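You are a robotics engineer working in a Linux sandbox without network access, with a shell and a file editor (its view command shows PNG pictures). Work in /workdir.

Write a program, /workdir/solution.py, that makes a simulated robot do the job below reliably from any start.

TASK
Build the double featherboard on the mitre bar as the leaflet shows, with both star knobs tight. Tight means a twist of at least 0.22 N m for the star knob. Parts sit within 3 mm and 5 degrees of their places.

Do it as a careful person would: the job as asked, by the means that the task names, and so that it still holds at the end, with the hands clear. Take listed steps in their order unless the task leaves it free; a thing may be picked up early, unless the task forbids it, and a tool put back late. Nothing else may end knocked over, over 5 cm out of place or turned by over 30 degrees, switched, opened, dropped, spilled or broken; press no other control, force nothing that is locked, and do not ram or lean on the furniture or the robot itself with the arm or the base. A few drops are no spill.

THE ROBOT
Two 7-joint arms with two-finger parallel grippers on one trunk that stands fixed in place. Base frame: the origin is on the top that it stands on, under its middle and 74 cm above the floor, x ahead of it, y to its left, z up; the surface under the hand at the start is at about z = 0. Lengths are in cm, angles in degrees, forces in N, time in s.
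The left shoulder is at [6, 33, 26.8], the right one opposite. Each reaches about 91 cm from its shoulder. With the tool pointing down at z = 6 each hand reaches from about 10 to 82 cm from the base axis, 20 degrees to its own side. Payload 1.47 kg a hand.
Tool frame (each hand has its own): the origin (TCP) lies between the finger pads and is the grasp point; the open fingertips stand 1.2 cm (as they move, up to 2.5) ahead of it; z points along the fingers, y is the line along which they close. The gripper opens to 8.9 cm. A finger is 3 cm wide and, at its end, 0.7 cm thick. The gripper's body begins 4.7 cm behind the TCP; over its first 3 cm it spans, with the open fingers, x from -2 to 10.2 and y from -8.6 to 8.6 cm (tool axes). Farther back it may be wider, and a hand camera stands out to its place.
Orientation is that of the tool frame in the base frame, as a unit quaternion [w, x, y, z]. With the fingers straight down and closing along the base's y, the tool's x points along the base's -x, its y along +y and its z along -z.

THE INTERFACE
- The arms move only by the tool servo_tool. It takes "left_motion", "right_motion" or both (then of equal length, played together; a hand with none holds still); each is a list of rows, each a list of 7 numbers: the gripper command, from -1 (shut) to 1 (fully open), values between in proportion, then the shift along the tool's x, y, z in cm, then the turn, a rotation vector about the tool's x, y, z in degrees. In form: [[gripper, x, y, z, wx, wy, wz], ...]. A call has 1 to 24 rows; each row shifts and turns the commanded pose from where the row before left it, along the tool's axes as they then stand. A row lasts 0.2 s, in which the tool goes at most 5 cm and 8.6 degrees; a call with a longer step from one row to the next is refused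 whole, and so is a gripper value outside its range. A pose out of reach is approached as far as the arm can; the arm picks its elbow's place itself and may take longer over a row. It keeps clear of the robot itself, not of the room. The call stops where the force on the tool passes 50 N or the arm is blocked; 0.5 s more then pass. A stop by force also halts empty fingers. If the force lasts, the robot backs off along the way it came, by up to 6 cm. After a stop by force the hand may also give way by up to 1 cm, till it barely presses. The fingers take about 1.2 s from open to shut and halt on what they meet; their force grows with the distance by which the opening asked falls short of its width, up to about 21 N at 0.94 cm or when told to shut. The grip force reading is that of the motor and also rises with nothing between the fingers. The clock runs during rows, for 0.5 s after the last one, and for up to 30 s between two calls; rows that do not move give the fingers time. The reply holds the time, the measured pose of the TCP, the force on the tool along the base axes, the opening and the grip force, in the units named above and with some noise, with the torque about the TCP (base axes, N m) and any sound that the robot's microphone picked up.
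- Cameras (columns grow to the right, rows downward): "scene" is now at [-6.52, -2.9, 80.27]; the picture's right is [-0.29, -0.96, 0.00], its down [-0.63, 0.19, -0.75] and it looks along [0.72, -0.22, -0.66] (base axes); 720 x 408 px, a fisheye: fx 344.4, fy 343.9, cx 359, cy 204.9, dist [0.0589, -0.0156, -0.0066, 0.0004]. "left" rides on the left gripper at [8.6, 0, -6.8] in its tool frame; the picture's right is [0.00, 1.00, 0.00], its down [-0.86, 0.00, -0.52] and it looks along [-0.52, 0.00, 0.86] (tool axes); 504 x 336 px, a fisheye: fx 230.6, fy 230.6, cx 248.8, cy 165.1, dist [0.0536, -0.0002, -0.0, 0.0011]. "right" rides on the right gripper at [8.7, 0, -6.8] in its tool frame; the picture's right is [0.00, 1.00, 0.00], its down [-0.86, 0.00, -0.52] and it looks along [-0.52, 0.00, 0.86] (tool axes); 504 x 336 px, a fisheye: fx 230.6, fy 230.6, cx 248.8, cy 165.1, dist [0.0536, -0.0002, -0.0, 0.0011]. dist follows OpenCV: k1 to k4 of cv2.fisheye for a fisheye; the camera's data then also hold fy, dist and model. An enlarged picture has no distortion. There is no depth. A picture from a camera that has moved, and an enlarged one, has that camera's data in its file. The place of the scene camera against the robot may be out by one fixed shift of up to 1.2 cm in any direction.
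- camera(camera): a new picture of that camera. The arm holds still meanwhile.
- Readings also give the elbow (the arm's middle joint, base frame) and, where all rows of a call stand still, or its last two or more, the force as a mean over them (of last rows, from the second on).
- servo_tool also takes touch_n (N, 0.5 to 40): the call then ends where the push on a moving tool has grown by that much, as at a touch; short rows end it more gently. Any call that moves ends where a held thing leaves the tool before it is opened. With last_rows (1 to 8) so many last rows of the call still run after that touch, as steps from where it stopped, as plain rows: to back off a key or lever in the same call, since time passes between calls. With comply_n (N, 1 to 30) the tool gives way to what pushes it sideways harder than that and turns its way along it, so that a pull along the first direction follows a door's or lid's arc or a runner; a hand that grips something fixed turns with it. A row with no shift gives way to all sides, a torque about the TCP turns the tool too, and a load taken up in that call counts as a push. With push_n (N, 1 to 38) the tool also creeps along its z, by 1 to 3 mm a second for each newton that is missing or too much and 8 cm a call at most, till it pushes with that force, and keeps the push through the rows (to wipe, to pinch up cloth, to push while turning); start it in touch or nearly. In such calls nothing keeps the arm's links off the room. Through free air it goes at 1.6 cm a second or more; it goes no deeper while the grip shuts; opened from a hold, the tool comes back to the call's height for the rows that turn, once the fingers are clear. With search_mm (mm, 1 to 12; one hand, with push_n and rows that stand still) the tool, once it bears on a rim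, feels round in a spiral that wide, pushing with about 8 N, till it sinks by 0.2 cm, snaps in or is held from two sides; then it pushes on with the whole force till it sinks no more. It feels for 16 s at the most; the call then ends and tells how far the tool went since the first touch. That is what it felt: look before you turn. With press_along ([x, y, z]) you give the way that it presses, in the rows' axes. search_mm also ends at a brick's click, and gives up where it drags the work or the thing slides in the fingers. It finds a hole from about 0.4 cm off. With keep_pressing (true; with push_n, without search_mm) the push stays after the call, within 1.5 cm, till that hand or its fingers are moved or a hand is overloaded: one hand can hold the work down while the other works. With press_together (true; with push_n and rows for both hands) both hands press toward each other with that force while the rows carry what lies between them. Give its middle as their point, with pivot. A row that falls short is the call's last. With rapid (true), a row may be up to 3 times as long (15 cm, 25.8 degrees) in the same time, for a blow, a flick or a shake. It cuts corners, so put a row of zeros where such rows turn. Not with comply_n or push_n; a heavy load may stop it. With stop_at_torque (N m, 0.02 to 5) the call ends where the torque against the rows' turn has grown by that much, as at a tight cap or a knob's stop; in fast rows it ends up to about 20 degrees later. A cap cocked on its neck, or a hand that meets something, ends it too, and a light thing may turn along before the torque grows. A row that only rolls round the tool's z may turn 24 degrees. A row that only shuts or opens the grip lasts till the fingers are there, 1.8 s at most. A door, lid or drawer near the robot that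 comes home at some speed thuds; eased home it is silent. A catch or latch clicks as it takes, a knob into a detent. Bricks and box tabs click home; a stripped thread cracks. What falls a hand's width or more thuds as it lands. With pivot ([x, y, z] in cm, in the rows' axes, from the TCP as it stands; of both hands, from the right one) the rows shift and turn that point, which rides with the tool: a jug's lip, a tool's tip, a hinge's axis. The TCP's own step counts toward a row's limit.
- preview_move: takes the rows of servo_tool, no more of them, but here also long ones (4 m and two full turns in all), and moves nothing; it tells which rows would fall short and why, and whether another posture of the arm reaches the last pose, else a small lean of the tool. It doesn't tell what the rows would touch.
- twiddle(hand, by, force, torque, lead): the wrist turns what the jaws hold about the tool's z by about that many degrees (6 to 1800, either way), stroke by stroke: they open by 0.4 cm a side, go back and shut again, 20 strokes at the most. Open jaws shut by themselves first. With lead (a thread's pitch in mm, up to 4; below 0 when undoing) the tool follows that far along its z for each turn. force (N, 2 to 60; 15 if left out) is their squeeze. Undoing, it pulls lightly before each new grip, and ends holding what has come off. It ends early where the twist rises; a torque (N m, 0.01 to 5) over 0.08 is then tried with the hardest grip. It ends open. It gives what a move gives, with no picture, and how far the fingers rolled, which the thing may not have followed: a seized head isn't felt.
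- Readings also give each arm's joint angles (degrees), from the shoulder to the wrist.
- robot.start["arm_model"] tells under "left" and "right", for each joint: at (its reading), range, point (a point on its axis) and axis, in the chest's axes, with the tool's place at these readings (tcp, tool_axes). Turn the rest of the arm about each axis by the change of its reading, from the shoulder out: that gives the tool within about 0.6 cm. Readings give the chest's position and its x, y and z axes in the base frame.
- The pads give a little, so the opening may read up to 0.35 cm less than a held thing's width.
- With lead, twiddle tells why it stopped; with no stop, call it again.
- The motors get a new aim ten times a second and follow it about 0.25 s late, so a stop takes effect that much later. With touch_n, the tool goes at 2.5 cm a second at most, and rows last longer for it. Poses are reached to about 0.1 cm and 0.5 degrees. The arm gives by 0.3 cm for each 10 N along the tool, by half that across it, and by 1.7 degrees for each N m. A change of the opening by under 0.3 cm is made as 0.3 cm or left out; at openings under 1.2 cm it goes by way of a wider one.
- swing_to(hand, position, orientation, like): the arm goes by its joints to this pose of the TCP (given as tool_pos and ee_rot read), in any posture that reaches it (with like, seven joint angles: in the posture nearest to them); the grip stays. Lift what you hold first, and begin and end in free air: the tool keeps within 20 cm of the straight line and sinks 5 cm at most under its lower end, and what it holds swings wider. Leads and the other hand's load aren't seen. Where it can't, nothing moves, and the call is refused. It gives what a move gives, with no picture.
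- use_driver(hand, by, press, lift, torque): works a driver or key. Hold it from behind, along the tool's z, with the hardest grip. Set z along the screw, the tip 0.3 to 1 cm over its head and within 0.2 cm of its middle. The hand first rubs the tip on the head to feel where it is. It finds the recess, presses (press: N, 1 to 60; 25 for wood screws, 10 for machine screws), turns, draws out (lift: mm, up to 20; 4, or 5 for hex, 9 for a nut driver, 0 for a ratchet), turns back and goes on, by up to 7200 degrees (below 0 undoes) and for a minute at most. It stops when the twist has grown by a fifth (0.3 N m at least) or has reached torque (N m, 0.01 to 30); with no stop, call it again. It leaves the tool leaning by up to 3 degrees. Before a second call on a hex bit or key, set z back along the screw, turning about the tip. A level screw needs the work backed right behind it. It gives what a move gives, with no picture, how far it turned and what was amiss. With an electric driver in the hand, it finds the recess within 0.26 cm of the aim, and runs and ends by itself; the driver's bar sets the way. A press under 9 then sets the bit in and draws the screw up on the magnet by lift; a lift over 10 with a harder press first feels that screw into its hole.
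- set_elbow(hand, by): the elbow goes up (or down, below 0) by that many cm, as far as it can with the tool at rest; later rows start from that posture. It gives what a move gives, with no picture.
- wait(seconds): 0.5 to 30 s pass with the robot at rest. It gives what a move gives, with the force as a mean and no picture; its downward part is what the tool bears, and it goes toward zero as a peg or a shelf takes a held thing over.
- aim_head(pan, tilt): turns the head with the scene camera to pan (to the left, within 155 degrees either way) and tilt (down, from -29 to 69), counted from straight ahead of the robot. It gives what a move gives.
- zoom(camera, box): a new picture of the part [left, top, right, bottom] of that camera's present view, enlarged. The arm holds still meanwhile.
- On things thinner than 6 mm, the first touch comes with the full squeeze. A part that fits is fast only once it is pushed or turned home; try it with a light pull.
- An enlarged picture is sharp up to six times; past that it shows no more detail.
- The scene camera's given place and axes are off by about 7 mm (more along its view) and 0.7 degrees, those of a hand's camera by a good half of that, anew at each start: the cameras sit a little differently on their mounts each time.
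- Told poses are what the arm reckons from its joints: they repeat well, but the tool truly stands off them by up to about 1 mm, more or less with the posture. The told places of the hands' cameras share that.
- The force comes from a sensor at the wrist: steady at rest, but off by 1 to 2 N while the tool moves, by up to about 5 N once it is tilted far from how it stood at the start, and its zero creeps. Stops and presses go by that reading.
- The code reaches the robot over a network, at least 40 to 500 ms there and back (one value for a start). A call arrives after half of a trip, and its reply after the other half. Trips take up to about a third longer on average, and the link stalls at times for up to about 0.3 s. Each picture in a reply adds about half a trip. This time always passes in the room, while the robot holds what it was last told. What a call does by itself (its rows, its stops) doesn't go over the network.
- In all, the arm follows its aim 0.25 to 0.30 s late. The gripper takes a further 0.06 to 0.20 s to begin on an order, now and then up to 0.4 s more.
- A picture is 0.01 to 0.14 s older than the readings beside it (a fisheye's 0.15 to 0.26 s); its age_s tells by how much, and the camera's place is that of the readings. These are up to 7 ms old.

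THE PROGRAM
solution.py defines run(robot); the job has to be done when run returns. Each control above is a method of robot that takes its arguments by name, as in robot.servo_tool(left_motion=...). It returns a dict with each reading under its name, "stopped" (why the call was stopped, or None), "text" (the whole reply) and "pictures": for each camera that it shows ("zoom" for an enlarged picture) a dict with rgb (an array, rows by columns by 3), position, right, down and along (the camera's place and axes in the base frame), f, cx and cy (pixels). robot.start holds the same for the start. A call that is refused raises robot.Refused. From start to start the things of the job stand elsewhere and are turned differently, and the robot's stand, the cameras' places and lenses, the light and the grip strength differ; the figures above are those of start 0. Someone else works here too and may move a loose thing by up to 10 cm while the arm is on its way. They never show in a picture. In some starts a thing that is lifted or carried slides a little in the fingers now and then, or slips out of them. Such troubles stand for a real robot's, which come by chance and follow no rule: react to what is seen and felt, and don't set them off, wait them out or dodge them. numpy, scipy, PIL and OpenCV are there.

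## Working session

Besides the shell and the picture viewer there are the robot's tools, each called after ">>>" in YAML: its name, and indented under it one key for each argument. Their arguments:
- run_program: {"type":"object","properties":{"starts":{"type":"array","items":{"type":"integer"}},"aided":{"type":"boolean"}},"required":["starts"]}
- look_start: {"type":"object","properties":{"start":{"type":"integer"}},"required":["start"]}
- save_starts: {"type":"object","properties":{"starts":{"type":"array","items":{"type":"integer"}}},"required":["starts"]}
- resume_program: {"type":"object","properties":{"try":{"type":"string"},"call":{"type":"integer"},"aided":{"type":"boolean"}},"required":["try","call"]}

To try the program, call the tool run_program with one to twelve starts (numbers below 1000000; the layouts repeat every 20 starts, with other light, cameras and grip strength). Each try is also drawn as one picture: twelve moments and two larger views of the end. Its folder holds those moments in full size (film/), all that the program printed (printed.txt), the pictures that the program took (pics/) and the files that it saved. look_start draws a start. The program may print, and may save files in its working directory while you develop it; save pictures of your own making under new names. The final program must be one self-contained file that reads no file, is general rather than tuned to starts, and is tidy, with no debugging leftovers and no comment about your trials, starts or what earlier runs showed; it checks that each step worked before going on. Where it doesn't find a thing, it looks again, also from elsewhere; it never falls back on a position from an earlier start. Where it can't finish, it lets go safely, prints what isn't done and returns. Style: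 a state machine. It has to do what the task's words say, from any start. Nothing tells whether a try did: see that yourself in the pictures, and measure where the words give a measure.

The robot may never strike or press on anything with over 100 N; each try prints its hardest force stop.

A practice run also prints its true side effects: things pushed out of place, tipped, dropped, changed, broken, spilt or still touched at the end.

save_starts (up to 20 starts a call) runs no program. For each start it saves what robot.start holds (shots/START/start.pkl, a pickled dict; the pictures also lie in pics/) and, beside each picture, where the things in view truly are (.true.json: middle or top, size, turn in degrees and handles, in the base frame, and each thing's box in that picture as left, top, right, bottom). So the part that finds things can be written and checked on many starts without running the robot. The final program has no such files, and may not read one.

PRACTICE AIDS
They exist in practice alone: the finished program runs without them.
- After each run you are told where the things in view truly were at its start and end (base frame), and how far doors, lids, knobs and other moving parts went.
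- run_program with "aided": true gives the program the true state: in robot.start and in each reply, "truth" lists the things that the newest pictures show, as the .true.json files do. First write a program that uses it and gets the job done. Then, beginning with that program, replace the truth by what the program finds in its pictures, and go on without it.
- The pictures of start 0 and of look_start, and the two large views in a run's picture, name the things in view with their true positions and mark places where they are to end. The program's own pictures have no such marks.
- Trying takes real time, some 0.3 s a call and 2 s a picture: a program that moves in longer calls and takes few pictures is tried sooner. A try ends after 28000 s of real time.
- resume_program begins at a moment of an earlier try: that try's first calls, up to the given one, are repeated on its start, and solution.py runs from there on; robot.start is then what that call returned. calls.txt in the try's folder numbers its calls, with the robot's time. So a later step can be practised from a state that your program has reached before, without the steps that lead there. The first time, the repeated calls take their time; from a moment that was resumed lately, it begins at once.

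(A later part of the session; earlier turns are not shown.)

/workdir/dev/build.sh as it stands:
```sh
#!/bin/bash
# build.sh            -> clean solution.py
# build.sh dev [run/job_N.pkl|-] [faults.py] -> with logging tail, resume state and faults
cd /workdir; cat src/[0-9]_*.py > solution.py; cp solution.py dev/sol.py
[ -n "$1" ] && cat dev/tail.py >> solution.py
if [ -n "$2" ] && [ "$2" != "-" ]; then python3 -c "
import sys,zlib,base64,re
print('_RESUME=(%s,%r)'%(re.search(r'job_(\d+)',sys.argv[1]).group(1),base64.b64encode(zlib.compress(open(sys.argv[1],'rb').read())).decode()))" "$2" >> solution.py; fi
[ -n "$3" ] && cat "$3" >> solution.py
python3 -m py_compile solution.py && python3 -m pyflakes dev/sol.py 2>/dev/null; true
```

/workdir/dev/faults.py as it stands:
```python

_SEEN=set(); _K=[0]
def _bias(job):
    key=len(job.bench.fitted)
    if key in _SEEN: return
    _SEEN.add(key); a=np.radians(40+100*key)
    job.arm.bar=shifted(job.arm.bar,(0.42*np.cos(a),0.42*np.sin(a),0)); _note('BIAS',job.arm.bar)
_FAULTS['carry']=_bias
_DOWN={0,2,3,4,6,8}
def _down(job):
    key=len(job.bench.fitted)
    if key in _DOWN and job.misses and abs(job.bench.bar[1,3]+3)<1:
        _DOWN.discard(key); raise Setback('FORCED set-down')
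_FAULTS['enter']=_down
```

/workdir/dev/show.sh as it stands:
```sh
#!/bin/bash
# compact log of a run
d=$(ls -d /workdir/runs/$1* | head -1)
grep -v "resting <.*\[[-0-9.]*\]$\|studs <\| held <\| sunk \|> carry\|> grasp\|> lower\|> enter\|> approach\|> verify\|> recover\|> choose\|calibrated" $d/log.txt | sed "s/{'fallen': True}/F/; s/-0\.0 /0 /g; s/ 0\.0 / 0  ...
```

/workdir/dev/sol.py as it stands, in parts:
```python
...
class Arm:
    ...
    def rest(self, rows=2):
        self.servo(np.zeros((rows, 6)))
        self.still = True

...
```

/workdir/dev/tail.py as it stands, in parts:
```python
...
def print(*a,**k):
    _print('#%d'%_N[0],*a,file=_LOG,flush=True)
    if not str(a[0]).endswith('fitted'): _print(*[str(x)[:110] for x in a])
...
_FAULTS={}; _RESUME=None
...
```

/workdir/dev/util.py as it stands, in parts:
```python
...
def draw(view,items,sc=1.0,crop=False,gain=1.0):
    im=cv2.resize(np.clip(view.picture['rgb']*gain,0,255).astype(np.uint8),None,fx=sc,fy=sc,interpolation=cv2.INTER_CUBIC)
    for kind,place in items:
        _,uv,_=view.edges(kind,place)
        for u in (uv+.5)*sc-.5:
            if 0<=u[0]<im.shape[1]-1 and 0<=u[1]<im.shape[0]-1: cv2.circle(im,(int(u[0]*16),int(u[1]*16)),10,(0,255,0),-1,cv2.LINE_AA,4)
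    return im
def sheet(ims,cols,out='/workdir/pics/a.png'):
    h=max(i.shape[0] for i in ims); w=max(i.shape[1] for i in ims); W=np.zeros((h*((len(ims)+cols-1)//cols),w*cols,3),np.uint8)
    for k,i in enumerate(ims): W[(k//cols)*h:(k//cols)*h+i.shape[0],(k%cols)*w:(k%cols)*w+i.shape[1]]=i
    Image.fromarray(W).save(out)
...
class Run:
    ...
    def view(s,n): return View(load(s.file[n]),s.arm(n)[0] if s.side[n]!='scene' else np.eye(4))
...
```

>>> run_program:
  starts: [7400,7402]
  aided: true

```text
start 7400: the program ran to its end; ended at 804 s after 288 calls; force stops 0; side effects: none; picture: runs/044_start7400/film.png
truly, at the start (base frame, cm): walnut comb middle [41.8, 26.3, 2.8], turned -86.0 degrees; maple comb middle [41.7, -22.9, 2.8], turned -93.0 degrees; clamp strap middle [40.5, 2.0, 3.2], turned -90.0 degrees; spacer middle [31.5, 22.0, 3.1], turned -90.0 degrees; thick washer middle [25.0, 22.0, 3.3], turned -90.0 degrees; spacer middle [31.5, 28.0, 3.1], turned -90.0 degrees; thick washer middle [25.0, 28.0, 3.3], turned -90.0 degrees; star knob middle [29.5, -18.0, 3.4], turned -90.0 degrees; star knob middle [29.5, -25.5, 3.4], turned -90.0 degrees; featherboard leaflet middle [63.6, 7.9, 13.3], turned -88.0 degrees; featherboard kit board middle [34.5, 2.0, 1.8], turned -90.0 degrees; mitre bar middle [28.5, 2.0, 6.1], turned -90.0 degrees
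truly, at the end (base frame, cm): walnut comb middle [29.7, 1.2, 3.7], turned -90.0 degrees; maple comb middle [36.0, -0.5, 3.2], turned -92.0 degrees; clamp strap middle [40.5, 2.0, 3.2], turned -90.0 degrees; spacer middle [28.5, -2.5, 5.6], turned -92.0 degrees; thick washer middle [25.0, 22.0, 3.3], turned -90.0 degrees; spacer middle [28.4, 6.5, 5.6], turned -89.0 degrees; thick washer middle [25.0, 28.0, 3.3], turned -90.0 degrees; star knob middle [29.5, -18.0, 3.4], turned -90.0 degrees; star knob middle [29.5, -25.5, 3.4], turned -90.0 degrees; mitre bar middle [28.5, 2.0, 6.1], turned -90.0 degrees; featherboard kit board middle [34.5, 2.0, 1.8], turned -90.0 degrees; featherboard leaflet middle [63.6, 7.9, 13.3], turned -88.0 degrees
DROP 2.3 [('maple ', [36.0, -0.5, 3.2], -92.0, 170)]
the maple comb slipped in the fingers or out of them
the maple comb has moved
the right hand cannot get at the maple comb
the right hand cannot get at the maple comb
the right hand cannot get at the maple comb
the right hand cannot get at the maple comb
the right hand cannot get at the maple comb
the right hand cannot get at the maple comb
the right hand cannot get at the maple comb
the right hand cannot get at the maple comb
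the right hand cannot get at the maple comb
the right hand cannot get at the maple comb
the right hand cannot get at the maple comb
the right hand cannot get at the maple comb
the right hand cannot get at the maple comb
not done: maple comb, clamp strap, thick washer, thick washer, star knob, star knob
max left elbow y 32.8

start 7402: the program ran to its end; ended at 590 s after 344 calls; force stops 0; side effects: none; picture: runs/044_start7402/film.png
truly, at the start (base frame, cm): walnut comb middle [41.7, 21.3, 2.8], turned -86.0 degrees; maple comb middle [41.7, -27.8, 2.8], turned -93.0 degrees; clamp strap middle [40.5, -3.0, 3.2], turned -90.0 degrees; spacer middle [31.5, 17.0, 3.1], turned -90.0 degrees; thick washer middle [25.0, 17.0, 3.3], turned -90.0 degrees; spacer middle [31.5, 23.0, 3.1], turned -90.0 degrees; thick washer middle [25.0, 23.0, 3.3], turned -90.0 degrees; star knob middle [29.5, -23.0, 3.4], turned -90.0 degrees; star knob middle [29.5, -30.5, 3.4], turned -90.0 degrees; featherboard leaflet middle [62.9, -11.4, 13.3], turned -91.0 degrees; featherboard kit board middle [34.5, -3.0, 1.8], turned -90.0 degrees; mitre bar middle [28.5, -3.0, 6.1], turned -90.0 degrees
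truly, at the end (base frame, cm): walnut comb middle [29.6, -3.7, 3.7], turned -90.0 degrees; maple comb middle [29.7, -3.7, 7.5], turned -90.0 degrees; clamp strap middle [28.5, -2.9, 8.7], turned -90.0 degrees; spacer middle [28.4, -7.3, 5.6], turned -90.0 degrees; thick washer middle [25.0, 17.0, 3.3], turned -90.0 degrees; spacer middle [28.4, 1.6, 5.6], turned -91.0 degrees; thick washer middle [25.0, 23.0, 3.3], turned -90.0 degrees; star knob middle [29.5, -23.0, 3.4], turned -90.0 degrees; star knob middle [29.5, -30.5, 3.4], turned -90.0 degrees; mitre bar middle [28.4, -2.9, 6.1], turned -90.0 degrees; featherboard kit board middle [34.5, -3.0, 1.8], turned -90.0 degrees; featherboard leaflet middle [62.9, -11.4, 13.3], turned -91.0 degrees
the walnut comb is no longer where it was
DROP 0.7 [('maple ', [29.7, -3.7, 9.8], -90.0, 15)]
the maple comb slipped in the fingers or out of them
the fingers did not get hold of the maple comb
the fingers did not get hold of the maple comb
the fingers did not get hold of the maple comb
the fingers did not get hold of the maple comb
DROP 0.9 [('clamp ', [28.5, -2.9, 8.7], -90.0, 0)]
the clamp strap slipped in the fingers or out of them
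the featherboard is built
max left elbow y 33.1
```

```bash
cd /workdir && dev/show.sh 044_start7400 220 | sed -n '/DROP/,$p' | head -60; echo; dev/show.sh 044_start7402 200 | sed -n '/DROP/,$p' | head -70
```

```text
  #175 DROP 2.35 [('maple ', [36.0, -0.5, 3.2], -92.0, 170)]
#175 the maple comb slipped in the fingers or out of them
  #183 verify <0.03 0.05 -0.01|0 0 0.3> 0.28 absent: [0.14]
  #187 loose  []
  #187 loose F []
  #188 loose  []
  #188 loose F [maple ~<37.18 0.24 2.90|-19.0 -0.9 177.4> m0.88 t1.11]
#188 the maple comb has moved
  #191 loose  []
  #191 loose F [maple ~<37.39 0.23 2.90|-19.3 -2.2 177.0> m0.97 t1.24]
#191 the right hand cannot get at the maple comb
#191 > survey 
  #196 loose  [star k<29.47 -25.82 2.00|0 0 -0.2> m0.84 t1.14 clamp <41.24 1.94 1.99|0 0 -0.2> m0.94 t1.15 star k<29.49 -18.23 2.00|0 0 -0.1> m0.81 t1.14]
  #196 loose  [thick <25.03 22.44 3.21|0 0 0.0> m0.86 t1.01 clamp <41.25 2.28 2.00|0 0 179.9> m0.87 t1.18 thick <25.59 29.04 2.01|0 0 0.0> m0.85 t0.82]
  #196 loose F [maple ~<37.27 0.20 3.07|-20.1 0.7 176.6> m0.95 t1.27]
  #196 loose F [maple ~<36.74 0.27 3.83|-17.3 0.9 176.8> m0.73 t1.97]
  #199 loose  []
  #199 loose F [maple ~<37.37 0.23 2.94|-18.8 -2.2 177.0> m0.97 t1.27]
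#199 the right hand cannot get at the maple comb
#199 > survey 
  #204 loose  [star k<29.47 -25.82 2.00|0 0 -0.2> m0.84 t1.13 clamp <41.24 1.94 1.99|0 0 -0.2> m0.94 t1.15 star k<29.49 -18.23 2.00|0 0 -0.1> m0.81 t1.14 thick <40.73 -2.50 3.20|0 0 0.0> m0.57 t1.70]
  #204 loose  [thick <25.03 22.44 3.20|0 0 0.0> m0.86 t1.00 clamp <41.25 2.28 2.00|0 0 179.9> m0.87 t1.18 thick <25.59 29.04 2.02|0 0 0.0> m0.86 t0.81]
  #204 loose F [maple ~<37.24 0.20 3.11|-19.9 0.7 176.7> m0.95 t1.09]
  #204 loose F [maple ~<36.74 0.27 3.83|-17.3 1.0 176.8> m0.73 t1.96]
  #207 loose  []
  #207 loose F [maple ~<37.36 0.20 2.90|-18.2 -1.9 177.1> m0.97 t1.24]
#207 the right hand cannot get at the maple comb
#207 > survey 
  #212 loose  [star k<29.46 -25.82 2.00|0 0 -0.1> m0.84 t1.14 clamp <40.68 1.99 2.79|0 0 -0.2> m0.93 t1.15 star k<29.49 -18.23 2.01|0 0 -0.1> m0.81 t1.13]
  #212 loose  [thick <25.03 22.44 3.21|0 0 0.0> m0.85 t1.00 clamp <41.25 2.28 2.00|0 0 179.9> m0.87 t1.19 thick <25.59 29.04 2.01|0 0 0.0> m0.85 t0.83]
  #212 loose F [maple ~<37.27 0.20 3.07|-20.1 0.8 176.6> m0.95 t1.29]
  #212 loose F [maple ~<36.74 0.27 3.84|-17.2 1.0 176.8> m0.73 t1.97]
  #215 loose  []
  #215 loose F [maple ~<37.39 0.23 2.91|-19.2 -2.0 177.0> m0.97 t1.19]
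#215 the right hand cannot get at the maple comb
#215 > survey 
  #220 loose  [star k<29.47 -25.82 2.00|0 0 -0.2> m0.84 t1.14 clamp <41.24 1.94 1.99|0 0 -0.2> m0.94 t1.15 star k<29.49 -18.23 2.01|0 0 -0.1> m0.81 t1.13]
  #220 loose  [thick <25.03 22.44 3.21|0 0 0.0> m0.85 t1.01 clamp <41.25 2.28 2.00|0 0 179.9> m0.87 t1.18 thick <25.61 29.03 2.01|0 0 0.0> m0.87 t0.79]
  #220 loose F [maple ~<37.26 0.20 3.08|-20.0 0.7 176.7> m0.95 t1.18]
  #220 loose F [maple ~<36.73 0.27 3.84|-17.1 1.1 176.8> m0.73 t1.96]
  #223 loose  []
  #223 loose F [maple ~<37.39 0.25 2.93|-18.8 -2.5 177.0> m0.97 t1.24]
#223 the right hand cannot get at the maple comb
#223 > survey 
  #228 loose  [star k<29.46 -25.82 2.00|0 0 -0.0> m0.84 t1.13 clamp <41.24 1.94 1.99|0 0 -0.2> m0.94 t1.15 star k<29.49 -18.23 2.00|0 0 -0.2> m0.81 t1.14]
  #228 loose  [thick <25.03 22.44 3.20|0 0 0.0> m0.86 t1.00 clamp <41.25 2.28 2.00|0 0 179.9> m0.87 t1.19 thick <25.59 29.04 2.01|0 0 0.0> m0.85 t0.82]
  #228 loose F [maple ~<37.27 0.20 3.07|-20.1 0.7 176.6> m0.95 t1.29]
  #228 loose F [maple ~<36.74 0.27 3.83|-17.2 0.9 176.8> m0.73 t1.95]
  #231 loose  []
  #231 loose F [maple ~<37.38 0.24 2.96|-18.4 -2.3 177.1> m0.97 t1.23]
#231 the right hand cannot get at the maple comb
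#231 > survey 
  #236 loose  [star k<29.47 -25.82 2.00|0 0 -0.1> m0.84 t1.14 clamp <40.68 1.98 2.79|0 0 -0.2> m0.93 t1.15 star k<29.48 -18.23 2.00|0 0 -0.1> m0.81 t1.13]
  #236 loose  [thick <25.03 22.44 3.21|0 0 0.0> m0.86 t1.01 clamp <41.25 2.27 2.01|0 0 179.9> m0.87 t1.18 thick <25.59 29.03 2.02|0 0 0.0> m0.85 t0.82]
  #236 loose F [maple ~<37.26 0.20 3.08|-20.0 0.8 176.6> m0.95 t1.18]
  #236 loose F [maple ~<36.74 0.27 3.84|-17.2 0.9 176.8> m0.73 t1.98]
  #239 loose  []
  #239 loose F [maple ~<37.36 0.24 2.96|-18.4 -2.6 177.1> m0.97 t1.19]
#239 the right hand cannot get at the maple comb
#239 > survey 

  #190 DROP 0.65 [('maple ', [29.7, -3.7, 9.8], -90.0, 15)]
#190 the maple comb slipped in the fingers or out of them
  #198 verify <-0.02 -0.03 0.01|0 0 0.2> 0.28 absent: [-0.06]
  #213 loose  []
  #213 loose F [maple <28.22 -2.47 9.88|2.2 14.4 0.1> m0.81 t1.14]
  #213 grasp_for <29.94 -2.55 11.78|9.5 13.1 89.3> 7.20
  #219 resting <28.16 -2.60 9.67|1.4 15.2 0.2> [0.86 0.40]
  #219 resting <28.44 -3.10 8.33|0 0 -0.4> [0.52 0.31]
  #219 resting <28.54 -2.78 9.13|0 0 0.2> [0.73 0.63]
#227 the fingers did not get hold of the maple comb
  #230 loose  []
  #230 loose F [maple <28.27 -2.27 9.99|2.1 13.7 0.1> m0.81 t1.11]
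  #230 grasp_for <29.93 -1.08 11.77|16.9 4.5 88.1> 7.20
  #236 resting <28.27 -2.32 10.01|2.6 14.0 0.1> [0.83 0.39]
  #236 resting <28.45 -3.17 8.33|0 0 0.0> [0.56 0.33]
  #236 resting <28.53 -2.59 9.13|0 0 0.2> [0.68 0.52]
#244 the fingers did not get hold of the maple comb
  #248 loose  []
  #248 loose F [maple <28.28 -2.50 9.92|2.7 13.0 0.0> m0.74 t1.07]
  #248 grasp_for <29.92 -3.31 11.70|-7.7 28.0 90.5> 7.20
  #254 resting <28.26 -2.56 9.82|2.4 12.9 0.1> [0.77 0.46]
  #254 resting <28.42 -2.80 8.33|0 0 -0.5> [0.66 0.49]
  #254 resting <28.54 -2.87 9.13|0 0 0.2> [0.77 0.77]
#263 the fingers did not get hold of the maple comb
  #267 loose  []
  #267 loose F [maple <28.33 -3.27 9.76|-1.9 12.6 0.0> m0.86 t1.13]
  #267 grasp_for <29.97 -2.48 11.56|26.8 -7.3 86.2> 7.20
  #273 resting <28.33 -3.27 9.74|-1.8 12.5 0.0> [0.86 0.32]
  #273 resting <28.50 -2.73 8.33|0 0 -0.4> [0.70 0.31]
  #273 resting <28.53 -2.95 9.13|0 0 0.2> [0.84 0.55]
#282 the fingers did not get hold of the maple comb
  #286 loose  []
  #286 loose F [maple <28.27 -2.59 9.54|1.7 10.4 1.0> m0.86 t0.77]
  #286 grasp_for <29.86 -2.62 11.56|6.8 9.5 88.8> 7.20
  #292 resting <28.33 -2.84 9.10|0 11.2 0.2> [0.95 0.95]
  #292 resting <28.29 -3.12 8.33|0 0 0.2> [0.44 0.49]
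  #292 resting <28.59 -2.72 9.13|0 0 0.2> [0.79 0.72]
  #292 grasp_for <29.95 -2.84 11.09|8.8 8.8 89.5> 7.20
  #312 verify <0.04 -0.01 -0.05|0 0 0.2> 0.87 absent: [0.14]
#312 maple comb fitted
  #317 loose  [clamp <40.47 -2.91 2.83|0 0 0.1> m0.96 t1.01]
  #322 resting <40.46 -2.88 2.80|0 0 0.2> [0.96 0.96]
  #322 resting <40.46 -2.88 2.80|0 0 0.2> [0.96 0.96]
  #322 resting <40.59 -2.43 4.53|0 0 0.3> [0.40 0.43]
  #333 DROP 0.87 [('clamp ', [28.5, -2.9, 8.7], -90.0, 0)]
#333 the clamp strap slipped in the fingers or out of them
  #341 verify <0.05 0.03 -0.03|0 0 -0.1> 0.81 absent: [0.24]
#341 clamp strap fitted
#342 > finish 
#344 the featherboard is built
#344 max left elbow y 33.1
```

View /workdir/runs/044_start7400/film.png

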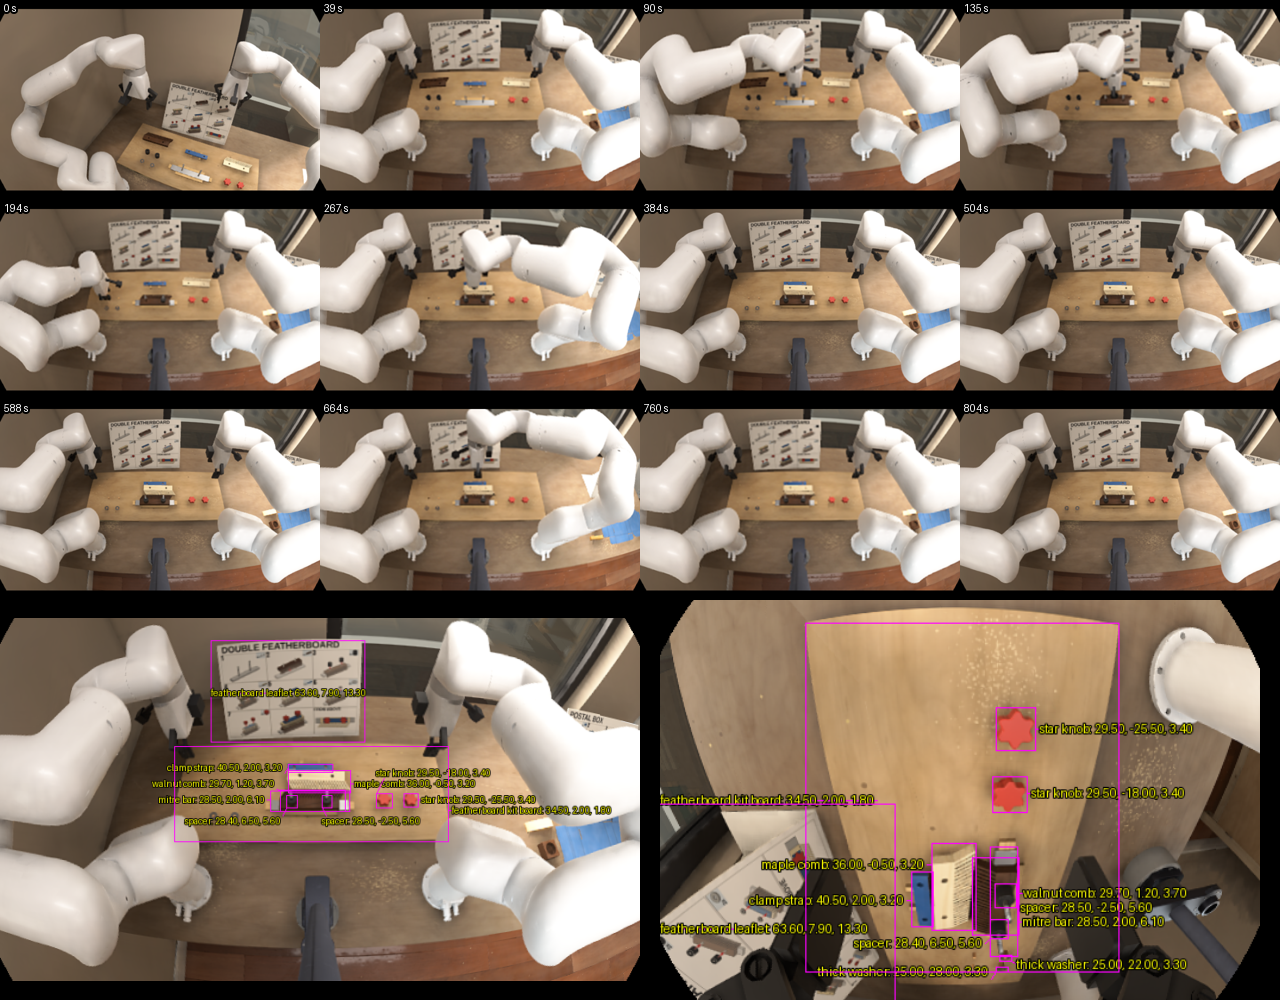

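```bash
cd /workdir && for d in runs/043_start*; do echo $d $(grep -h "^DROP" $d/printed.txt | tr '\n' ' ') "| calls $(tail -1 $d/calls.txt | cut -c1-30) | pkl $(ls $d | grep job_ | sed 's/job_//;s/.pkl//' | sort -n | tr '\n' ' ')"; done; dev/show.sh 044_start7402 200 | sed -n '/DROP/,$p' | head -3; grep -n "truth" runs/044_start7402/trace.txt | sed -n '30,60p' | grep -o "^[0-9]*\|('maple[^)]*)" | paste - - | head -30
```

```text
runs/043_start7400 DROP 0.8 [('walnut', [35.0, 0.6, 2.8], -91.0, 180)] | calls 78 158.8 s swing_to | pkl 47 
runs/043_start7401 DROP 0.3 [('maple ', [29.9, -3.7, 9.7], -90.0, 32)] | calls 479 1218.2 s swing_to | pkl 47 83 115 147 183 204 228 252 276 289 314 342 366 390 414 431 455 
runs/043_start7402 DROP 0.7 [('maple ', [35.2, -4.3, 2.8], -90.0, 180)] | calls 180 329.1 s swing_to | pkl 47 83 115 147 
runs/043_start7403 DROP 1.9 [('walnut', [34.3, 7.2, 2.8], -90.0, 180)] | calls 78 175.4 s swing_to | pkl 47 
runs/043_start7404 DROP 1.1 [('walnut', [34.6, -2.9, 2.8], -90.0, 180)] | calls 78 159.8 s swing_to | pkl 47 
runs/043_start7405 DROP 5.0 [('walnut', [31.8, 5.1, 3.5], -91.0, 16)] DROP 0.9 [('maple ', [35.7, 0.6, 3.2], -89.0, 171)] | calls 237 448.1 s swing_to | pkl 47 81 134 172 204 
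runs/043_start7406 DROP 0.0 [('maple ', [29.6, -3.7, 7.5], -90.0, 0)] DROP 2.7 [('clamp ', [30.9, -2.8, 8.6], -87.0, 6)] | calls 243 411.2 s swing_to | pkl 47 83 115 147 184 212 241 
runs/043_start7408 DROP 0.2 [('maple ', [36.1, -9.0, 3.2], -90.0, 170)] | calls 191 387.2 s swing_to | pkl 47 83 115 147 167 
runs/043_start7414 DROP 1.9 [('walnut', [34.5, -12.8, 2.8], -90.0, 180)] | calls 78 167.2 s swing_to | pkl 47 
runs/043_start7416 DROP 3.6 [('maple ', [33.8, -11.3, 4.3], -90.0, 39)] DROP 5.0 [('clamp ', [31.8, -7.9, 8.5], -90.0, 6)] | calls 411 668.9 s swing_to | pkl 47 83 112 118 137 170 202 238 248 258 317 323 352 380 409 
  #190 DROP 0.65 [('maple ', [29.7, -3.7, 9.8], -90.0, 15)]
#190 the maple comb slipped in the fingers or out of them
  #198 verify <-0.02 -0.03 0.01|0 0 0.2> 0.28 absent: [-0.06]
132	('maple comb', [41.7, -27.8, 2.8], -93.0, 0)
138	('maple comb', [41.7, -27.8, 2.8], -93.0, 0)
143	('maple comb', [41.7, -27.8, 2.8], -93.0, 0)
151	('maple comb', [41.7, -27.8, 2.8], -93.0, 0)
163	('maple comb', [41.7, -27.8, 2.8], -93.0, 0)
165	('maple comb', [41.7, -27.8, 2.8], -93.0, 0)
170	('maple comb', [41.7, -27.8, 2.8], -93.0, 0)
176	('maple comb', [41.7, -27.8, 2.8], -93.0, 0)
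181	('maple comb', [41.7, -27.8, 2.8], -93.0, 0)
189	('maple comb', [41.7, -27.8, 2.8], -93.0, 0)
201	('maple comb', [41.7, -27.8, 2.8], -93.0, 0)
203	('maple comb', [41.7, -27.8, 2.8], -93.0, 0)
210	('maple comb', [41.7, -27.8, 2.8], -93.0, 0)
215	('maple comb', [41.7, -27.8, 2.8], -93.0, 0)
221	('maple comb', [41.7, -27.8, 2.8], -93.0, 0)
226	('maple comb', [41.7, -27.8, 2.8], -93.0, 0)
243	('maple comb', [29.7, -3.7, 9.8], -90.0, 15)
245	('maple comb', [29.7, -3.7, 9.8], -90.0, 15)
247	('maple comb', [29.7, -3.7, 9.8], -90.0, 15)
253	('maple comb', [29.7, -3.7, 9.8], -90.0, 15)
259	('maple comb', [29.7, -3.7, 9.8], -90.0, 15)
264	('maple comb', [29.7, -3.7, 9.8], -90.0, 15)
271	('maple comb', [29.7, -3.7, 9.8], -90.0, 15)
283	('maple comb', [29.7, -3.7, 9.7], -90.0, 14)
290	('maple comb', [29.7, -3.7, 9.7], -90.0, 14)
303	('maple comb', [29.7, -3.7, 9.7], -90.0, 13)
310	('maple comb', [29.7, -3.7, 9.7], -90.0, 13)
324	('maple comb', [29.7, -3.7, 9.7], -90.0, 13)
331	('maple comb', [29.7, -3.7, 9.7], -90.0, 13)
345	('maple comb', [29.7, -3.7, 9.7], -90.0, 12)
```

```bash
cd /workdir/dev && cat > t_s.py <<'EOF'
from util import *
R=Run('044_start7402')
print(sorted(k for k in R.file if k>190))
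ims=[]
for n in (213,219,230,236,286,292):
    ims.append(draw(R.view(n),[],0.8))
sheet(ims,3)
EOF
python3 t_s.py; sed -n '/^219 /,/^229 /p' ../runs/044_start7402/trace.txt | cut -c1-220
```

```text
[197, 198, 199, 204, 209, 213, 219, 230, 236, 248, 254, 267, 273, 286, 292, 296, 301, 312, 313, 317, 322, 326, 340, 341, 342]
219 zoom {'camera': 'right', 'box': [184, 39, 325, 279]}
   truth [('walnut comb', [29.6, -3.7, 3.7], -90.0, 0), ('maple comb', [29.7, -3.7, 9.8], -90.0, 15), ('clamp strap', [40.5, -3.0, 3.2], -90.0, 0), ('spacer', [28.4, -7.3, 5.6], -90.0, 0), ('thick washer', [25.0, 17.0, 3
220 servo_tool right 387.0 [29.75, -2.77, 20.05] F [0.1, -0.1, -0.3] T [0.02, 0.02, 0.0] w 7.25 e -29.9 j4 136.5 j7 -52.1 g 0.0  
221 servo_tool right 388.1 [29.66, -2.74, 15.04] F [-0.1, 0.2, -0.2] T [-0.01, 0.0, 0.0] w 7.25 e -29.42 j4 141.3 j7 -49.6 g 0.0  
222 servo_tool right 389.0 [29.71, -2.77, 14.88] F [0.4, 0.0, -0.1] T [0.01, 0.07, -0.01] w 7.25 e -29.41 j4 141.5 j7 -49.5 g 0.0  
223 servo_tool right 391.4 [29.7, -2.78, 11.31] F [0.2, 0.3, -0.2] T [-0.04, 0.03, 0.0] w 7.25 e -29.0 j4 144.1 j7 -46.1 g 0.1  
224 servo_tool right 393.5 [29.74, -2.8, 11.34] F [-0.8, 0.0, -0.7] T [-0.01, -0.05, -0.01] w 5.8 e -29.0 j4 144.1 j7 -46.1 g 27.4  
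225 servo_tool right 394.7 [29.74, -2.8, 11.33] F [-0.1, 0.3, -0.7] T [-0.04, -0.02, 0.0] w 6.95 e -29.0 j4 144.1 j7 -46.1 g 0.0  
226 servo_tool right 395.6 [29.74, -2.8, 11.33] F [-0.4, 0.3, -0.7] T [-0.04, -0.06, 0.0] w 6.95 e -29.0 j4 144.1 j7 -46.1 g 0.1  
227 servo_tool right 397.1 [29.73, -2.73, 16.04] F [-0.1, -0.1, -0.3] T [0.02, -0.02, 0.0] w 6.95 e -29.29 j4 140.4 j7 -51.0 g 0.0  
228 servo_tool right 398.3 [29.72, -0.37, 19.93] F [-0.4, 0.0, -0.6] T [0.01, -0.06, -0.01] w 6.95 e -29.2 j4 132.9 j7 -47.8 g 0.0  
229 servo_tool right 399.8 [29.7, -0.27, 19.93] F [0.1, -0.1, -0.4] T [0.02, 0.02, 0.0] w 8.88 e -29.2 j4 132.8 j7 -47.7 g 0.0  
```

```bash
cd /workdir && cat > dev/f_res.py <<'EOF'

# resume at the end of a run, with the job as it was at an earlier choose
_FIRST=[True]; _STOP_AT=[None]
def _reset(j):
    if _FIRST[0]:
        _FIRST[0]=False; _STOP_AT[0]=len(j.bench.fitted)+1
        for a in j.arms:
            a.command=1.0; a.rest(); a.aim=a.tool
        j.arm=j.arms[1]
        return j.survey
    return j.finish if len(j.bench.fitted)>=_STOP_AT[0] else None
_FAULTS['choose']=_reset
EOF
dev/build.sh dev runs/043_start7400/job_47.pkl dev/f_res.py
```

```text
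(no output)
```

>>> resume_program:
  try: "runs/043_start7400"
  call: 78
  aided: true

```text
start 7400: the program ran to its end; ended at 332 s after 84 calls; force stops 0; side effects: none; picture: runs/045_start7400/film.png
truly, at the start (base frame, cm): walnut comb middle [41.8, 26.3, 2.8], turned -86.0 degrees; maple comb middle [41.7, -22.9, 2.8], turned -93.0 degrees; clamp strap middle [40.5, 2.0, 3.2], turned -90.0 degrees; spacer middle [31.5, 22.0, 3.1], turned -90.0 degrees; thick washer middle [25.0, 22.0, 3.3], turned -90.0 degrees; spacer middle [31.5, 28.0, 3.1], turned -90.0 degrees; thick washer middle [25.0, 28.0, 3.3], turned -90.0 degrees; star knob middle [29.5, -18.0, 3.4], turned -90.0 degrees; star knob middle [29.5, -25.5, 3.4], turned -90.0 degrees; featherboard leaflet middle [63.6, 7.9, 13.3], turned -88.0 degrees; featherboard kit board middle [34.5, 2.0, 1.8], turned -90.0 degrees; mitre bar middle [28.5, 2.0, 6.1], turned -90.0 degrees
truly, at the end (base frame, cm): walnut comb middle [29.6, 1.2, 3.7], turned -90.0 degrees; maple comb middle [41.7, -22.9, 2.8], turned -93.0 degrees; clamp strap middle [40.6, 2.0, 3.2], turned -89.0 degrees; spacer middle [31.5, 22.0, 3.1], turned -90.0 degrees; thick washer middle [25.0, 22.0, 3.3], turned -90.0 degrees; spacer middle [31.5, 28.0, 3.1], turned -90.0 degrees; thick washer middle [25.0, 28.0, 3.3], turned -90.0 degrees; star knob middle [29.5, -18.0, 3.4], turned -90.0 degrees; star knob middle [29.5, -25.5, 3.4], turned -90.0 degrees; mitre bar middle [28.4, 2.0, 6.1], turned -90.0 degrees; featherboard kit board middle [34.5, 2.0, 1.8], turned -90.0 degrees; featherboard leaflet middle [63.6, 7.9, 13.3], turned -88.0 degrees
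the walnut comb lies upside down
the featherboard is built
max left elbow y 31.01
```

```bash
cd /workdir && dev/show.sh 045_start7400 200; grep -v "truth\|zoom" runs/045_start7400/trace.txt | sed -n '14,56p' | cut -c1-190
```

```text
#49 > survey 
  #54 loose  [clamp <41.26 1.90 2.04|0 0 -0.1> m0.94 t1.16 maple <40.56 -22.20 2.04|0 0 -3.5> m0.92 t1.42 star k<29.50 -25.79 1.99|0 0 -0.3> m0.82 t1.13 star k<29.54 -18.21 1.99|0 0 -0.3> m0.82 t1.14]
  #54 loose  [spacer<31.83 28.51 1.98|0 0 0.0> m0.93 t1.04 spacer<31.79 22.40 1.99|0 0 0.0> m0.95 t0.89 thick <25.75 22.78 2.02|0 0 0.0> m0.86 t0.98 clamp <41.27 2.21 2.03|0 0 -0.7> m0.91 t1.20 thick 
  #54 loose F [walnut~<36.41 1.29 2.00|0 0 178.5> m0.89 t0.76 walnut<50.43 -2.08 3.13|-68.2 -0.9 -165.1> m0.86 t0.68]
  #54 loose F [walnut<49.89 18.68 3.13|-68.2 -0.8 -165.0> m0.83 t0.81 walnut<50.13 6.55 3.20|-67.2 0 -164.2> m0.87 t0.70]
  #58 grasp_for <35.25 2.95 5.00|-16.0 15.5 90.5> 7.20
  #62 loose  []
  #62 loose F [walnut~<36.20 1.23 2.00|0 0 178.8> m0.88 t1.01]
  #62 grasp_for <34.95 -0.84 4.67|8.0 -7.8 90.9> 7.20
  #68 resting <36.20 1.27 2.00|0 0 178.8> [0.87 0.90]
  #68 resting <36.40 0.93 0.00|0 0 178.7> [0.43 0.27]
  #68 grasp_for <34.96 -0.80 4.67|8.0 -7.8 91.0> 7.20
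#71 the walnut comb lies upside down
#71 > turn_over 
#82 > set_down 
  #83 rest_for <38.47 17.53 4.23|7.5 7.5 -89.8>
  #100 loose  [walnut<39.71 18.91 1.97|0 0 -179.6> m0.97 t0.97]
  #105 resting <39.68 18.93 2.00|0 0 -179.5> [0.95 0.94]
  #105 resting <39.76 19.52 0.00|0 0 179.9> [0.39 0.34]
  #128 verify <0.02 -0.11 -0.01|0 0 -0.0> 0.84 absent: [0.11]
#128 walnut comb fitted
#129 > finish 
#131 the featherboard is built
#131 max left elbow y 31.01
66 servo_tool right 218.4 [34.97, -0.18, 8.18] F [-0.1, -0.7, -0.1] T [0.1, -0.03, 0.0] w 7.2 e -18.4 j4 126.4 j7 -51.3 g 0.1  
67 servo_tool right 219.4 [34.96, -0.16, 8.19] F [-0.2, -0.6, 0.1] T [0.08, -0.03, 0.0] w 7.2 e -18.4 j4 126.5 j7 -51.3 g 0.0  
69 servo_tool right 220.5 [34.96, -0.16, 8.19] F [-0.2, -0.9, 0.2] T [0.13, -0.03, 0.0] w 7.2 e -18.4 j4 126.5 j7 -51.3 g 0.0  
70 servo_tool right 223.3 [35.0, -0.73, 4.77] F [-0.2, -0.8, 0.8] T [0.13, 0.02, 0.0] w 7.2 e -16.6 j4 128.1 j7 -54.2 g 0.5 stopped in row 9 (right hand): the force on the tool changed by as
71 servo_tool right 225.2 [34.99, -0.57, 5.09] F [-1.8, -1.4, 7.8] T [-0.04, 0.13, 0.0] w 5.6 e -16.68 j4 127.6 j7 -53.6 g 27.7  
72 servo_tool right 229.2 [34.91, -0.7, 17.69] F [-0.4, -0.5, -1.0] T [0.05, -0.06, 0.0] w 5.6 e -26.21 j4 121.8 j7 -39.4 g 27.3  
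73 servo_tool right 230.2 [34.94, -0.7, 17.69] F [0.0, -0.4, -1.1] T [0.04, -0.01, -0.01] w 5.6 e -26.12 j4 121.7 j7 -39.4 g 27.9  
75 servo_tool right 231.2 [34.9, -0.64, 19.92] F [-0.1, -0.6, -0.8] T [0.08, -0.02, -0.01] w 5.6 e -27.82 j4 119.5 j7 -36.8 g 27.7  
76 swing_to right 235.8 [40.0, -2.17, 29.96] F [-0.6, -0.4, 0.2] T [-0.14, -0.06, -0.04] w 5.6 e -29.28 j4 146.7 j7 -138.4 g 27.0  
77 servo_tool left 237.0 [35.46, 28.93, 23.94] F [-0.2, 0.1, -0.2] T [-0.02, -0.04, 0.02] w 7.6 e 25.91 j4 146.0 j7 83.4 g 0.1  
78 swing_to left 242.0 [39.96, 9.06, 33.82] F [-4.1, 1.2, 1.2] T [0.18, -0.01, 0.64] w 7.6 e 26.71 j4 147.0 j7 -132.4 g 0.1  
79 servo_tool left 245.8 [39.99, 1.05, 33.83] F [-4.1, 1.4, 1.3] T [0.19, -0.01, 0.63] w 7.6 e 26.3 j4 145.5 j7 -131.0 g 0.1  
80 servo_tool left 247.8 [40.01, 1.06, 33.85] F [-4.2, 1.0, 3.1] T [0.16, 0.0, 0.89] w 5.6 e 26.3 j4 145.6 j7 -130.9 g 27.6  
81 servo_tool right 249.2 [39.98, -2.15, 29.98] F [-0.5, -0.5, 0.9] T [-0.13, -0.06, -0.03] w 7.64 e -29.4 j4 146.7 j7 -138.7 g 0.1  
82 servo_tool right 251.8 [39.98, -12.09, 29.98] F [-0.4, -0.2, 0.9] T [-0.13, -0.06, -0.01] w 7.64 e -30.71 j4 147.3 j7 -139.7 g 0.0  
83 swing_to right 257.0 [35.53, -25.03, 24.02] F [-0.3, -0.8, 0.0] T [0.12, -0.05, 0.0] w 7.64 e -25.9 j4 144.2 j7 87.7 g 0.1  
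84 servo_tool left 259.9 [40.01, 1.07, 35.91] F [-3.9, 1.5, 0.6] T [0.19, 0.0, 0.6] w 5.6 e 25.3 j4 144.7 j7 -127.1 g 27.5  
85 swing_to left 262.2 [38.52, 17.6, 19.96] F [-0.5, -0.2, -0.8] T [0.0, -0.07, 0.03] w 5.6 e 26.7 j4 143.3 j7 -90.7 g 27.6  
86 servo_tool left 263.9 [38.43, 17.41, 6.76] F [-0.4, 0.2, -0.7] T [-0.03, -0.06, 0.03] w 5.6 e 29.71 j4 153.3 j7 -89.1 g 27.5  
87 servo_tool left 266.5 [38.46, 17.47, 5.13] F [-0.3, -0.1, 0.1] T [0.08, -0.05, 0.02] w 5.6 e 30.5 j4 153.8 j7 -87.1 g 27.5 stopped in row 10 (left hand): the force on the tool changed by 
88 servo_tool left 267.7 [38.46, 17.47, 5.13] F [-0.3, -0.1, 0.1] T [0.02, -0.07, 0.02] w 6.8 e 30.5 j4 153.8 j7 -87.1 g 0.0  
89 servo_tool left 268.5 [38.46, 17.47, 5.13] F [-0.4, -0.1, 0.2] T [0.03, -0.07, 0.03] w 6.8 e 30.5 j4 153.8 j7 -87.1 g 0.0  
90 servo_tool left 271.1 [38.46, 17.44, 16.02] F [-0.4, -0.1, -0.1] T [0.02, -0.06, 0.03] w 6.8 e 27.81 j4 147.4 j7 -90.0 g 0.0  
91 servo_tool left 272.2 [38.46, 17.45, 16.0] F [-0.4, 0.0, 0.1] T [0.01, -0.06, 0.03] w 8.88 e 27.81 j4 147.4 j7 -90.0 g 0.0  
92 servo_tool left 273.2 [38.44, 17.5, 19.93] F [-0.2, 0.3, -0.3] T [-0.04, -0.03, 0.01] w 8.88 e 27.1 j4 143.6 j7 -89.8 g 0.0  
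93 swing_to left 275.0 [28.44, 1.91, 19.98] F [-0.1, 0.2, 0.0] T [-0.02, -0.02, 0.02] w 8.88 e 29.71 j4 136.5 j7 -50.7 g 0.0  
94 servo_tool left 276.0 [28.5, 1.94, 16.01] F [-0.3, -0.3, 0.3] T [0.04, -0.05, 0.02] w 8.88 e 29.29 j4 140.4 j7 -49.0 g 0.1  
95 servo_tool left 277.0 [28.49, 1.97, 16.0] F [-0.1, 0.0, 0.1] T [0.0, -0.03, 0.02] w 8.88 e 29.3 j4 140.5 j7 -49.1 g 0.1  
97 servo_tool left 278.4 [28.51, 2.03, 20.03] F [-0.1, 0.1, 0.2] T [-0.01, -0.02, 0.01] w 8.88 e 29.9 j4 136.7 j7 -50.6 g 0.1  
98 swing_to left 279.9 [38.46, 18.94, 20.0] F [-0.3, 0.1, -0.1] T [0.02, -0.03, 0.02] w 8.88 e 26.89 j4 141.7 j7 -82.4 g 0.0  
99 servo_tool left 280.9 [38.48, 18.9, 20.0] F [0.0, 0.1, -0.1] T [-0.01, -0.01, 0.02] w 8.88 e 26.89 j4 141.6 j7 -82.1 g 0.0  
101 servo_tool left 283.4 [38.48, 18.89, 19.99] F [-0.2, 0.0, -0.1] T [0.01, -0.04, 0.02] w 7.2 e 26.89 j4 141.6 j7 -82.1 g 0.0  
102 servo_tool left 284.4 [38.5, 18.84, 14.97] F [-0.1, 0.2, -0.4] T [-0.01, -0.02, 0.03] w 7.2 e 27.5 j4 146.5 j7 -80.1 g 0.1  
103 servo_tool left 288.0 [38.51, 18.91, 7.81] F [-0.4, 0.2, -0.1] T [-0.03, -0.07, 0.03] w 7.2 e 29.22 j4 151.5 j7 -73.9 g 0.1  
104 servo_tool left 289.0 [38.51, 18.91, 7.82] F [-0.2, 0.2, 0.0] T [-0.02, -0.04, 0.03] w 7.2 e 29.21 j4 151.5 j7 -73.9 g 0.0  
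106 servo_tool left 290.1 [38.51, 18.91, 7.82] F [-0.2, 0.3, 0.1] T [-0.05, -0.04, 0.03] w 7.2 e 29.21 j4 151.5 j7 -73.9 g 0.1  
107 servo_tool left 292.5 [38.45, 18.92, 4.35] F [-0.1, -0.1, 0.0] T [0.01, -0.02, 0.02] w 7.2 e 31.01 j4 152.8 j7 -65.4 g 0.0  
108 servo_tool left 294.4 [38.46, 18.91, 4.37] F [-0.1, 0.0, -0.2] T [0.0, -0.03, 0.02] w 5.6 e 31.01 j4 152.7 j7 -65.4 g 27.2  
110 servo_tool left 295.8 [38.47, 18.92, 5.77] F [-0.3, 0.2, -0.8] T [-0.03, -0.05, 0.02] w 5.6 e 30.11 j4 152.4 j7 -69.7 g 27.1  
111 servo_tool left 297.6 [38.47, 18.92, 14.13] F [0.0, 0.1, -0.8] T [-0.02, -0.01, 0.01] w 5.6 e 27.39 j4 147.3 j7 -80.3 g 27.0  
112 servo_tool left 300.6 [38.5, 18.92, 14.12] F [-0.3, 0.0, -0.7] T [0.01, -0.05, 0.02] w 5.6 e 22.48 j4 146.4 j7 -0.2 g 26.6  
113 servo_tool left 303.6 [29.61, 1.99, 14.1] F [-0.1, 0.3, -0.8] T [-0.03, -0.01, 0.02] w 5.6 e 15.8 j4 136.4 j7 100.5 g 27.3  
114 servo_tool left 304.6 [29.61, 2.02, 14.1] F [0.0, 0.2, -0.7] T [-0.04, -0.01, 0.01] w 5.6 e 15.8 j4 136.4 j7 100.7 g 27.5  
```

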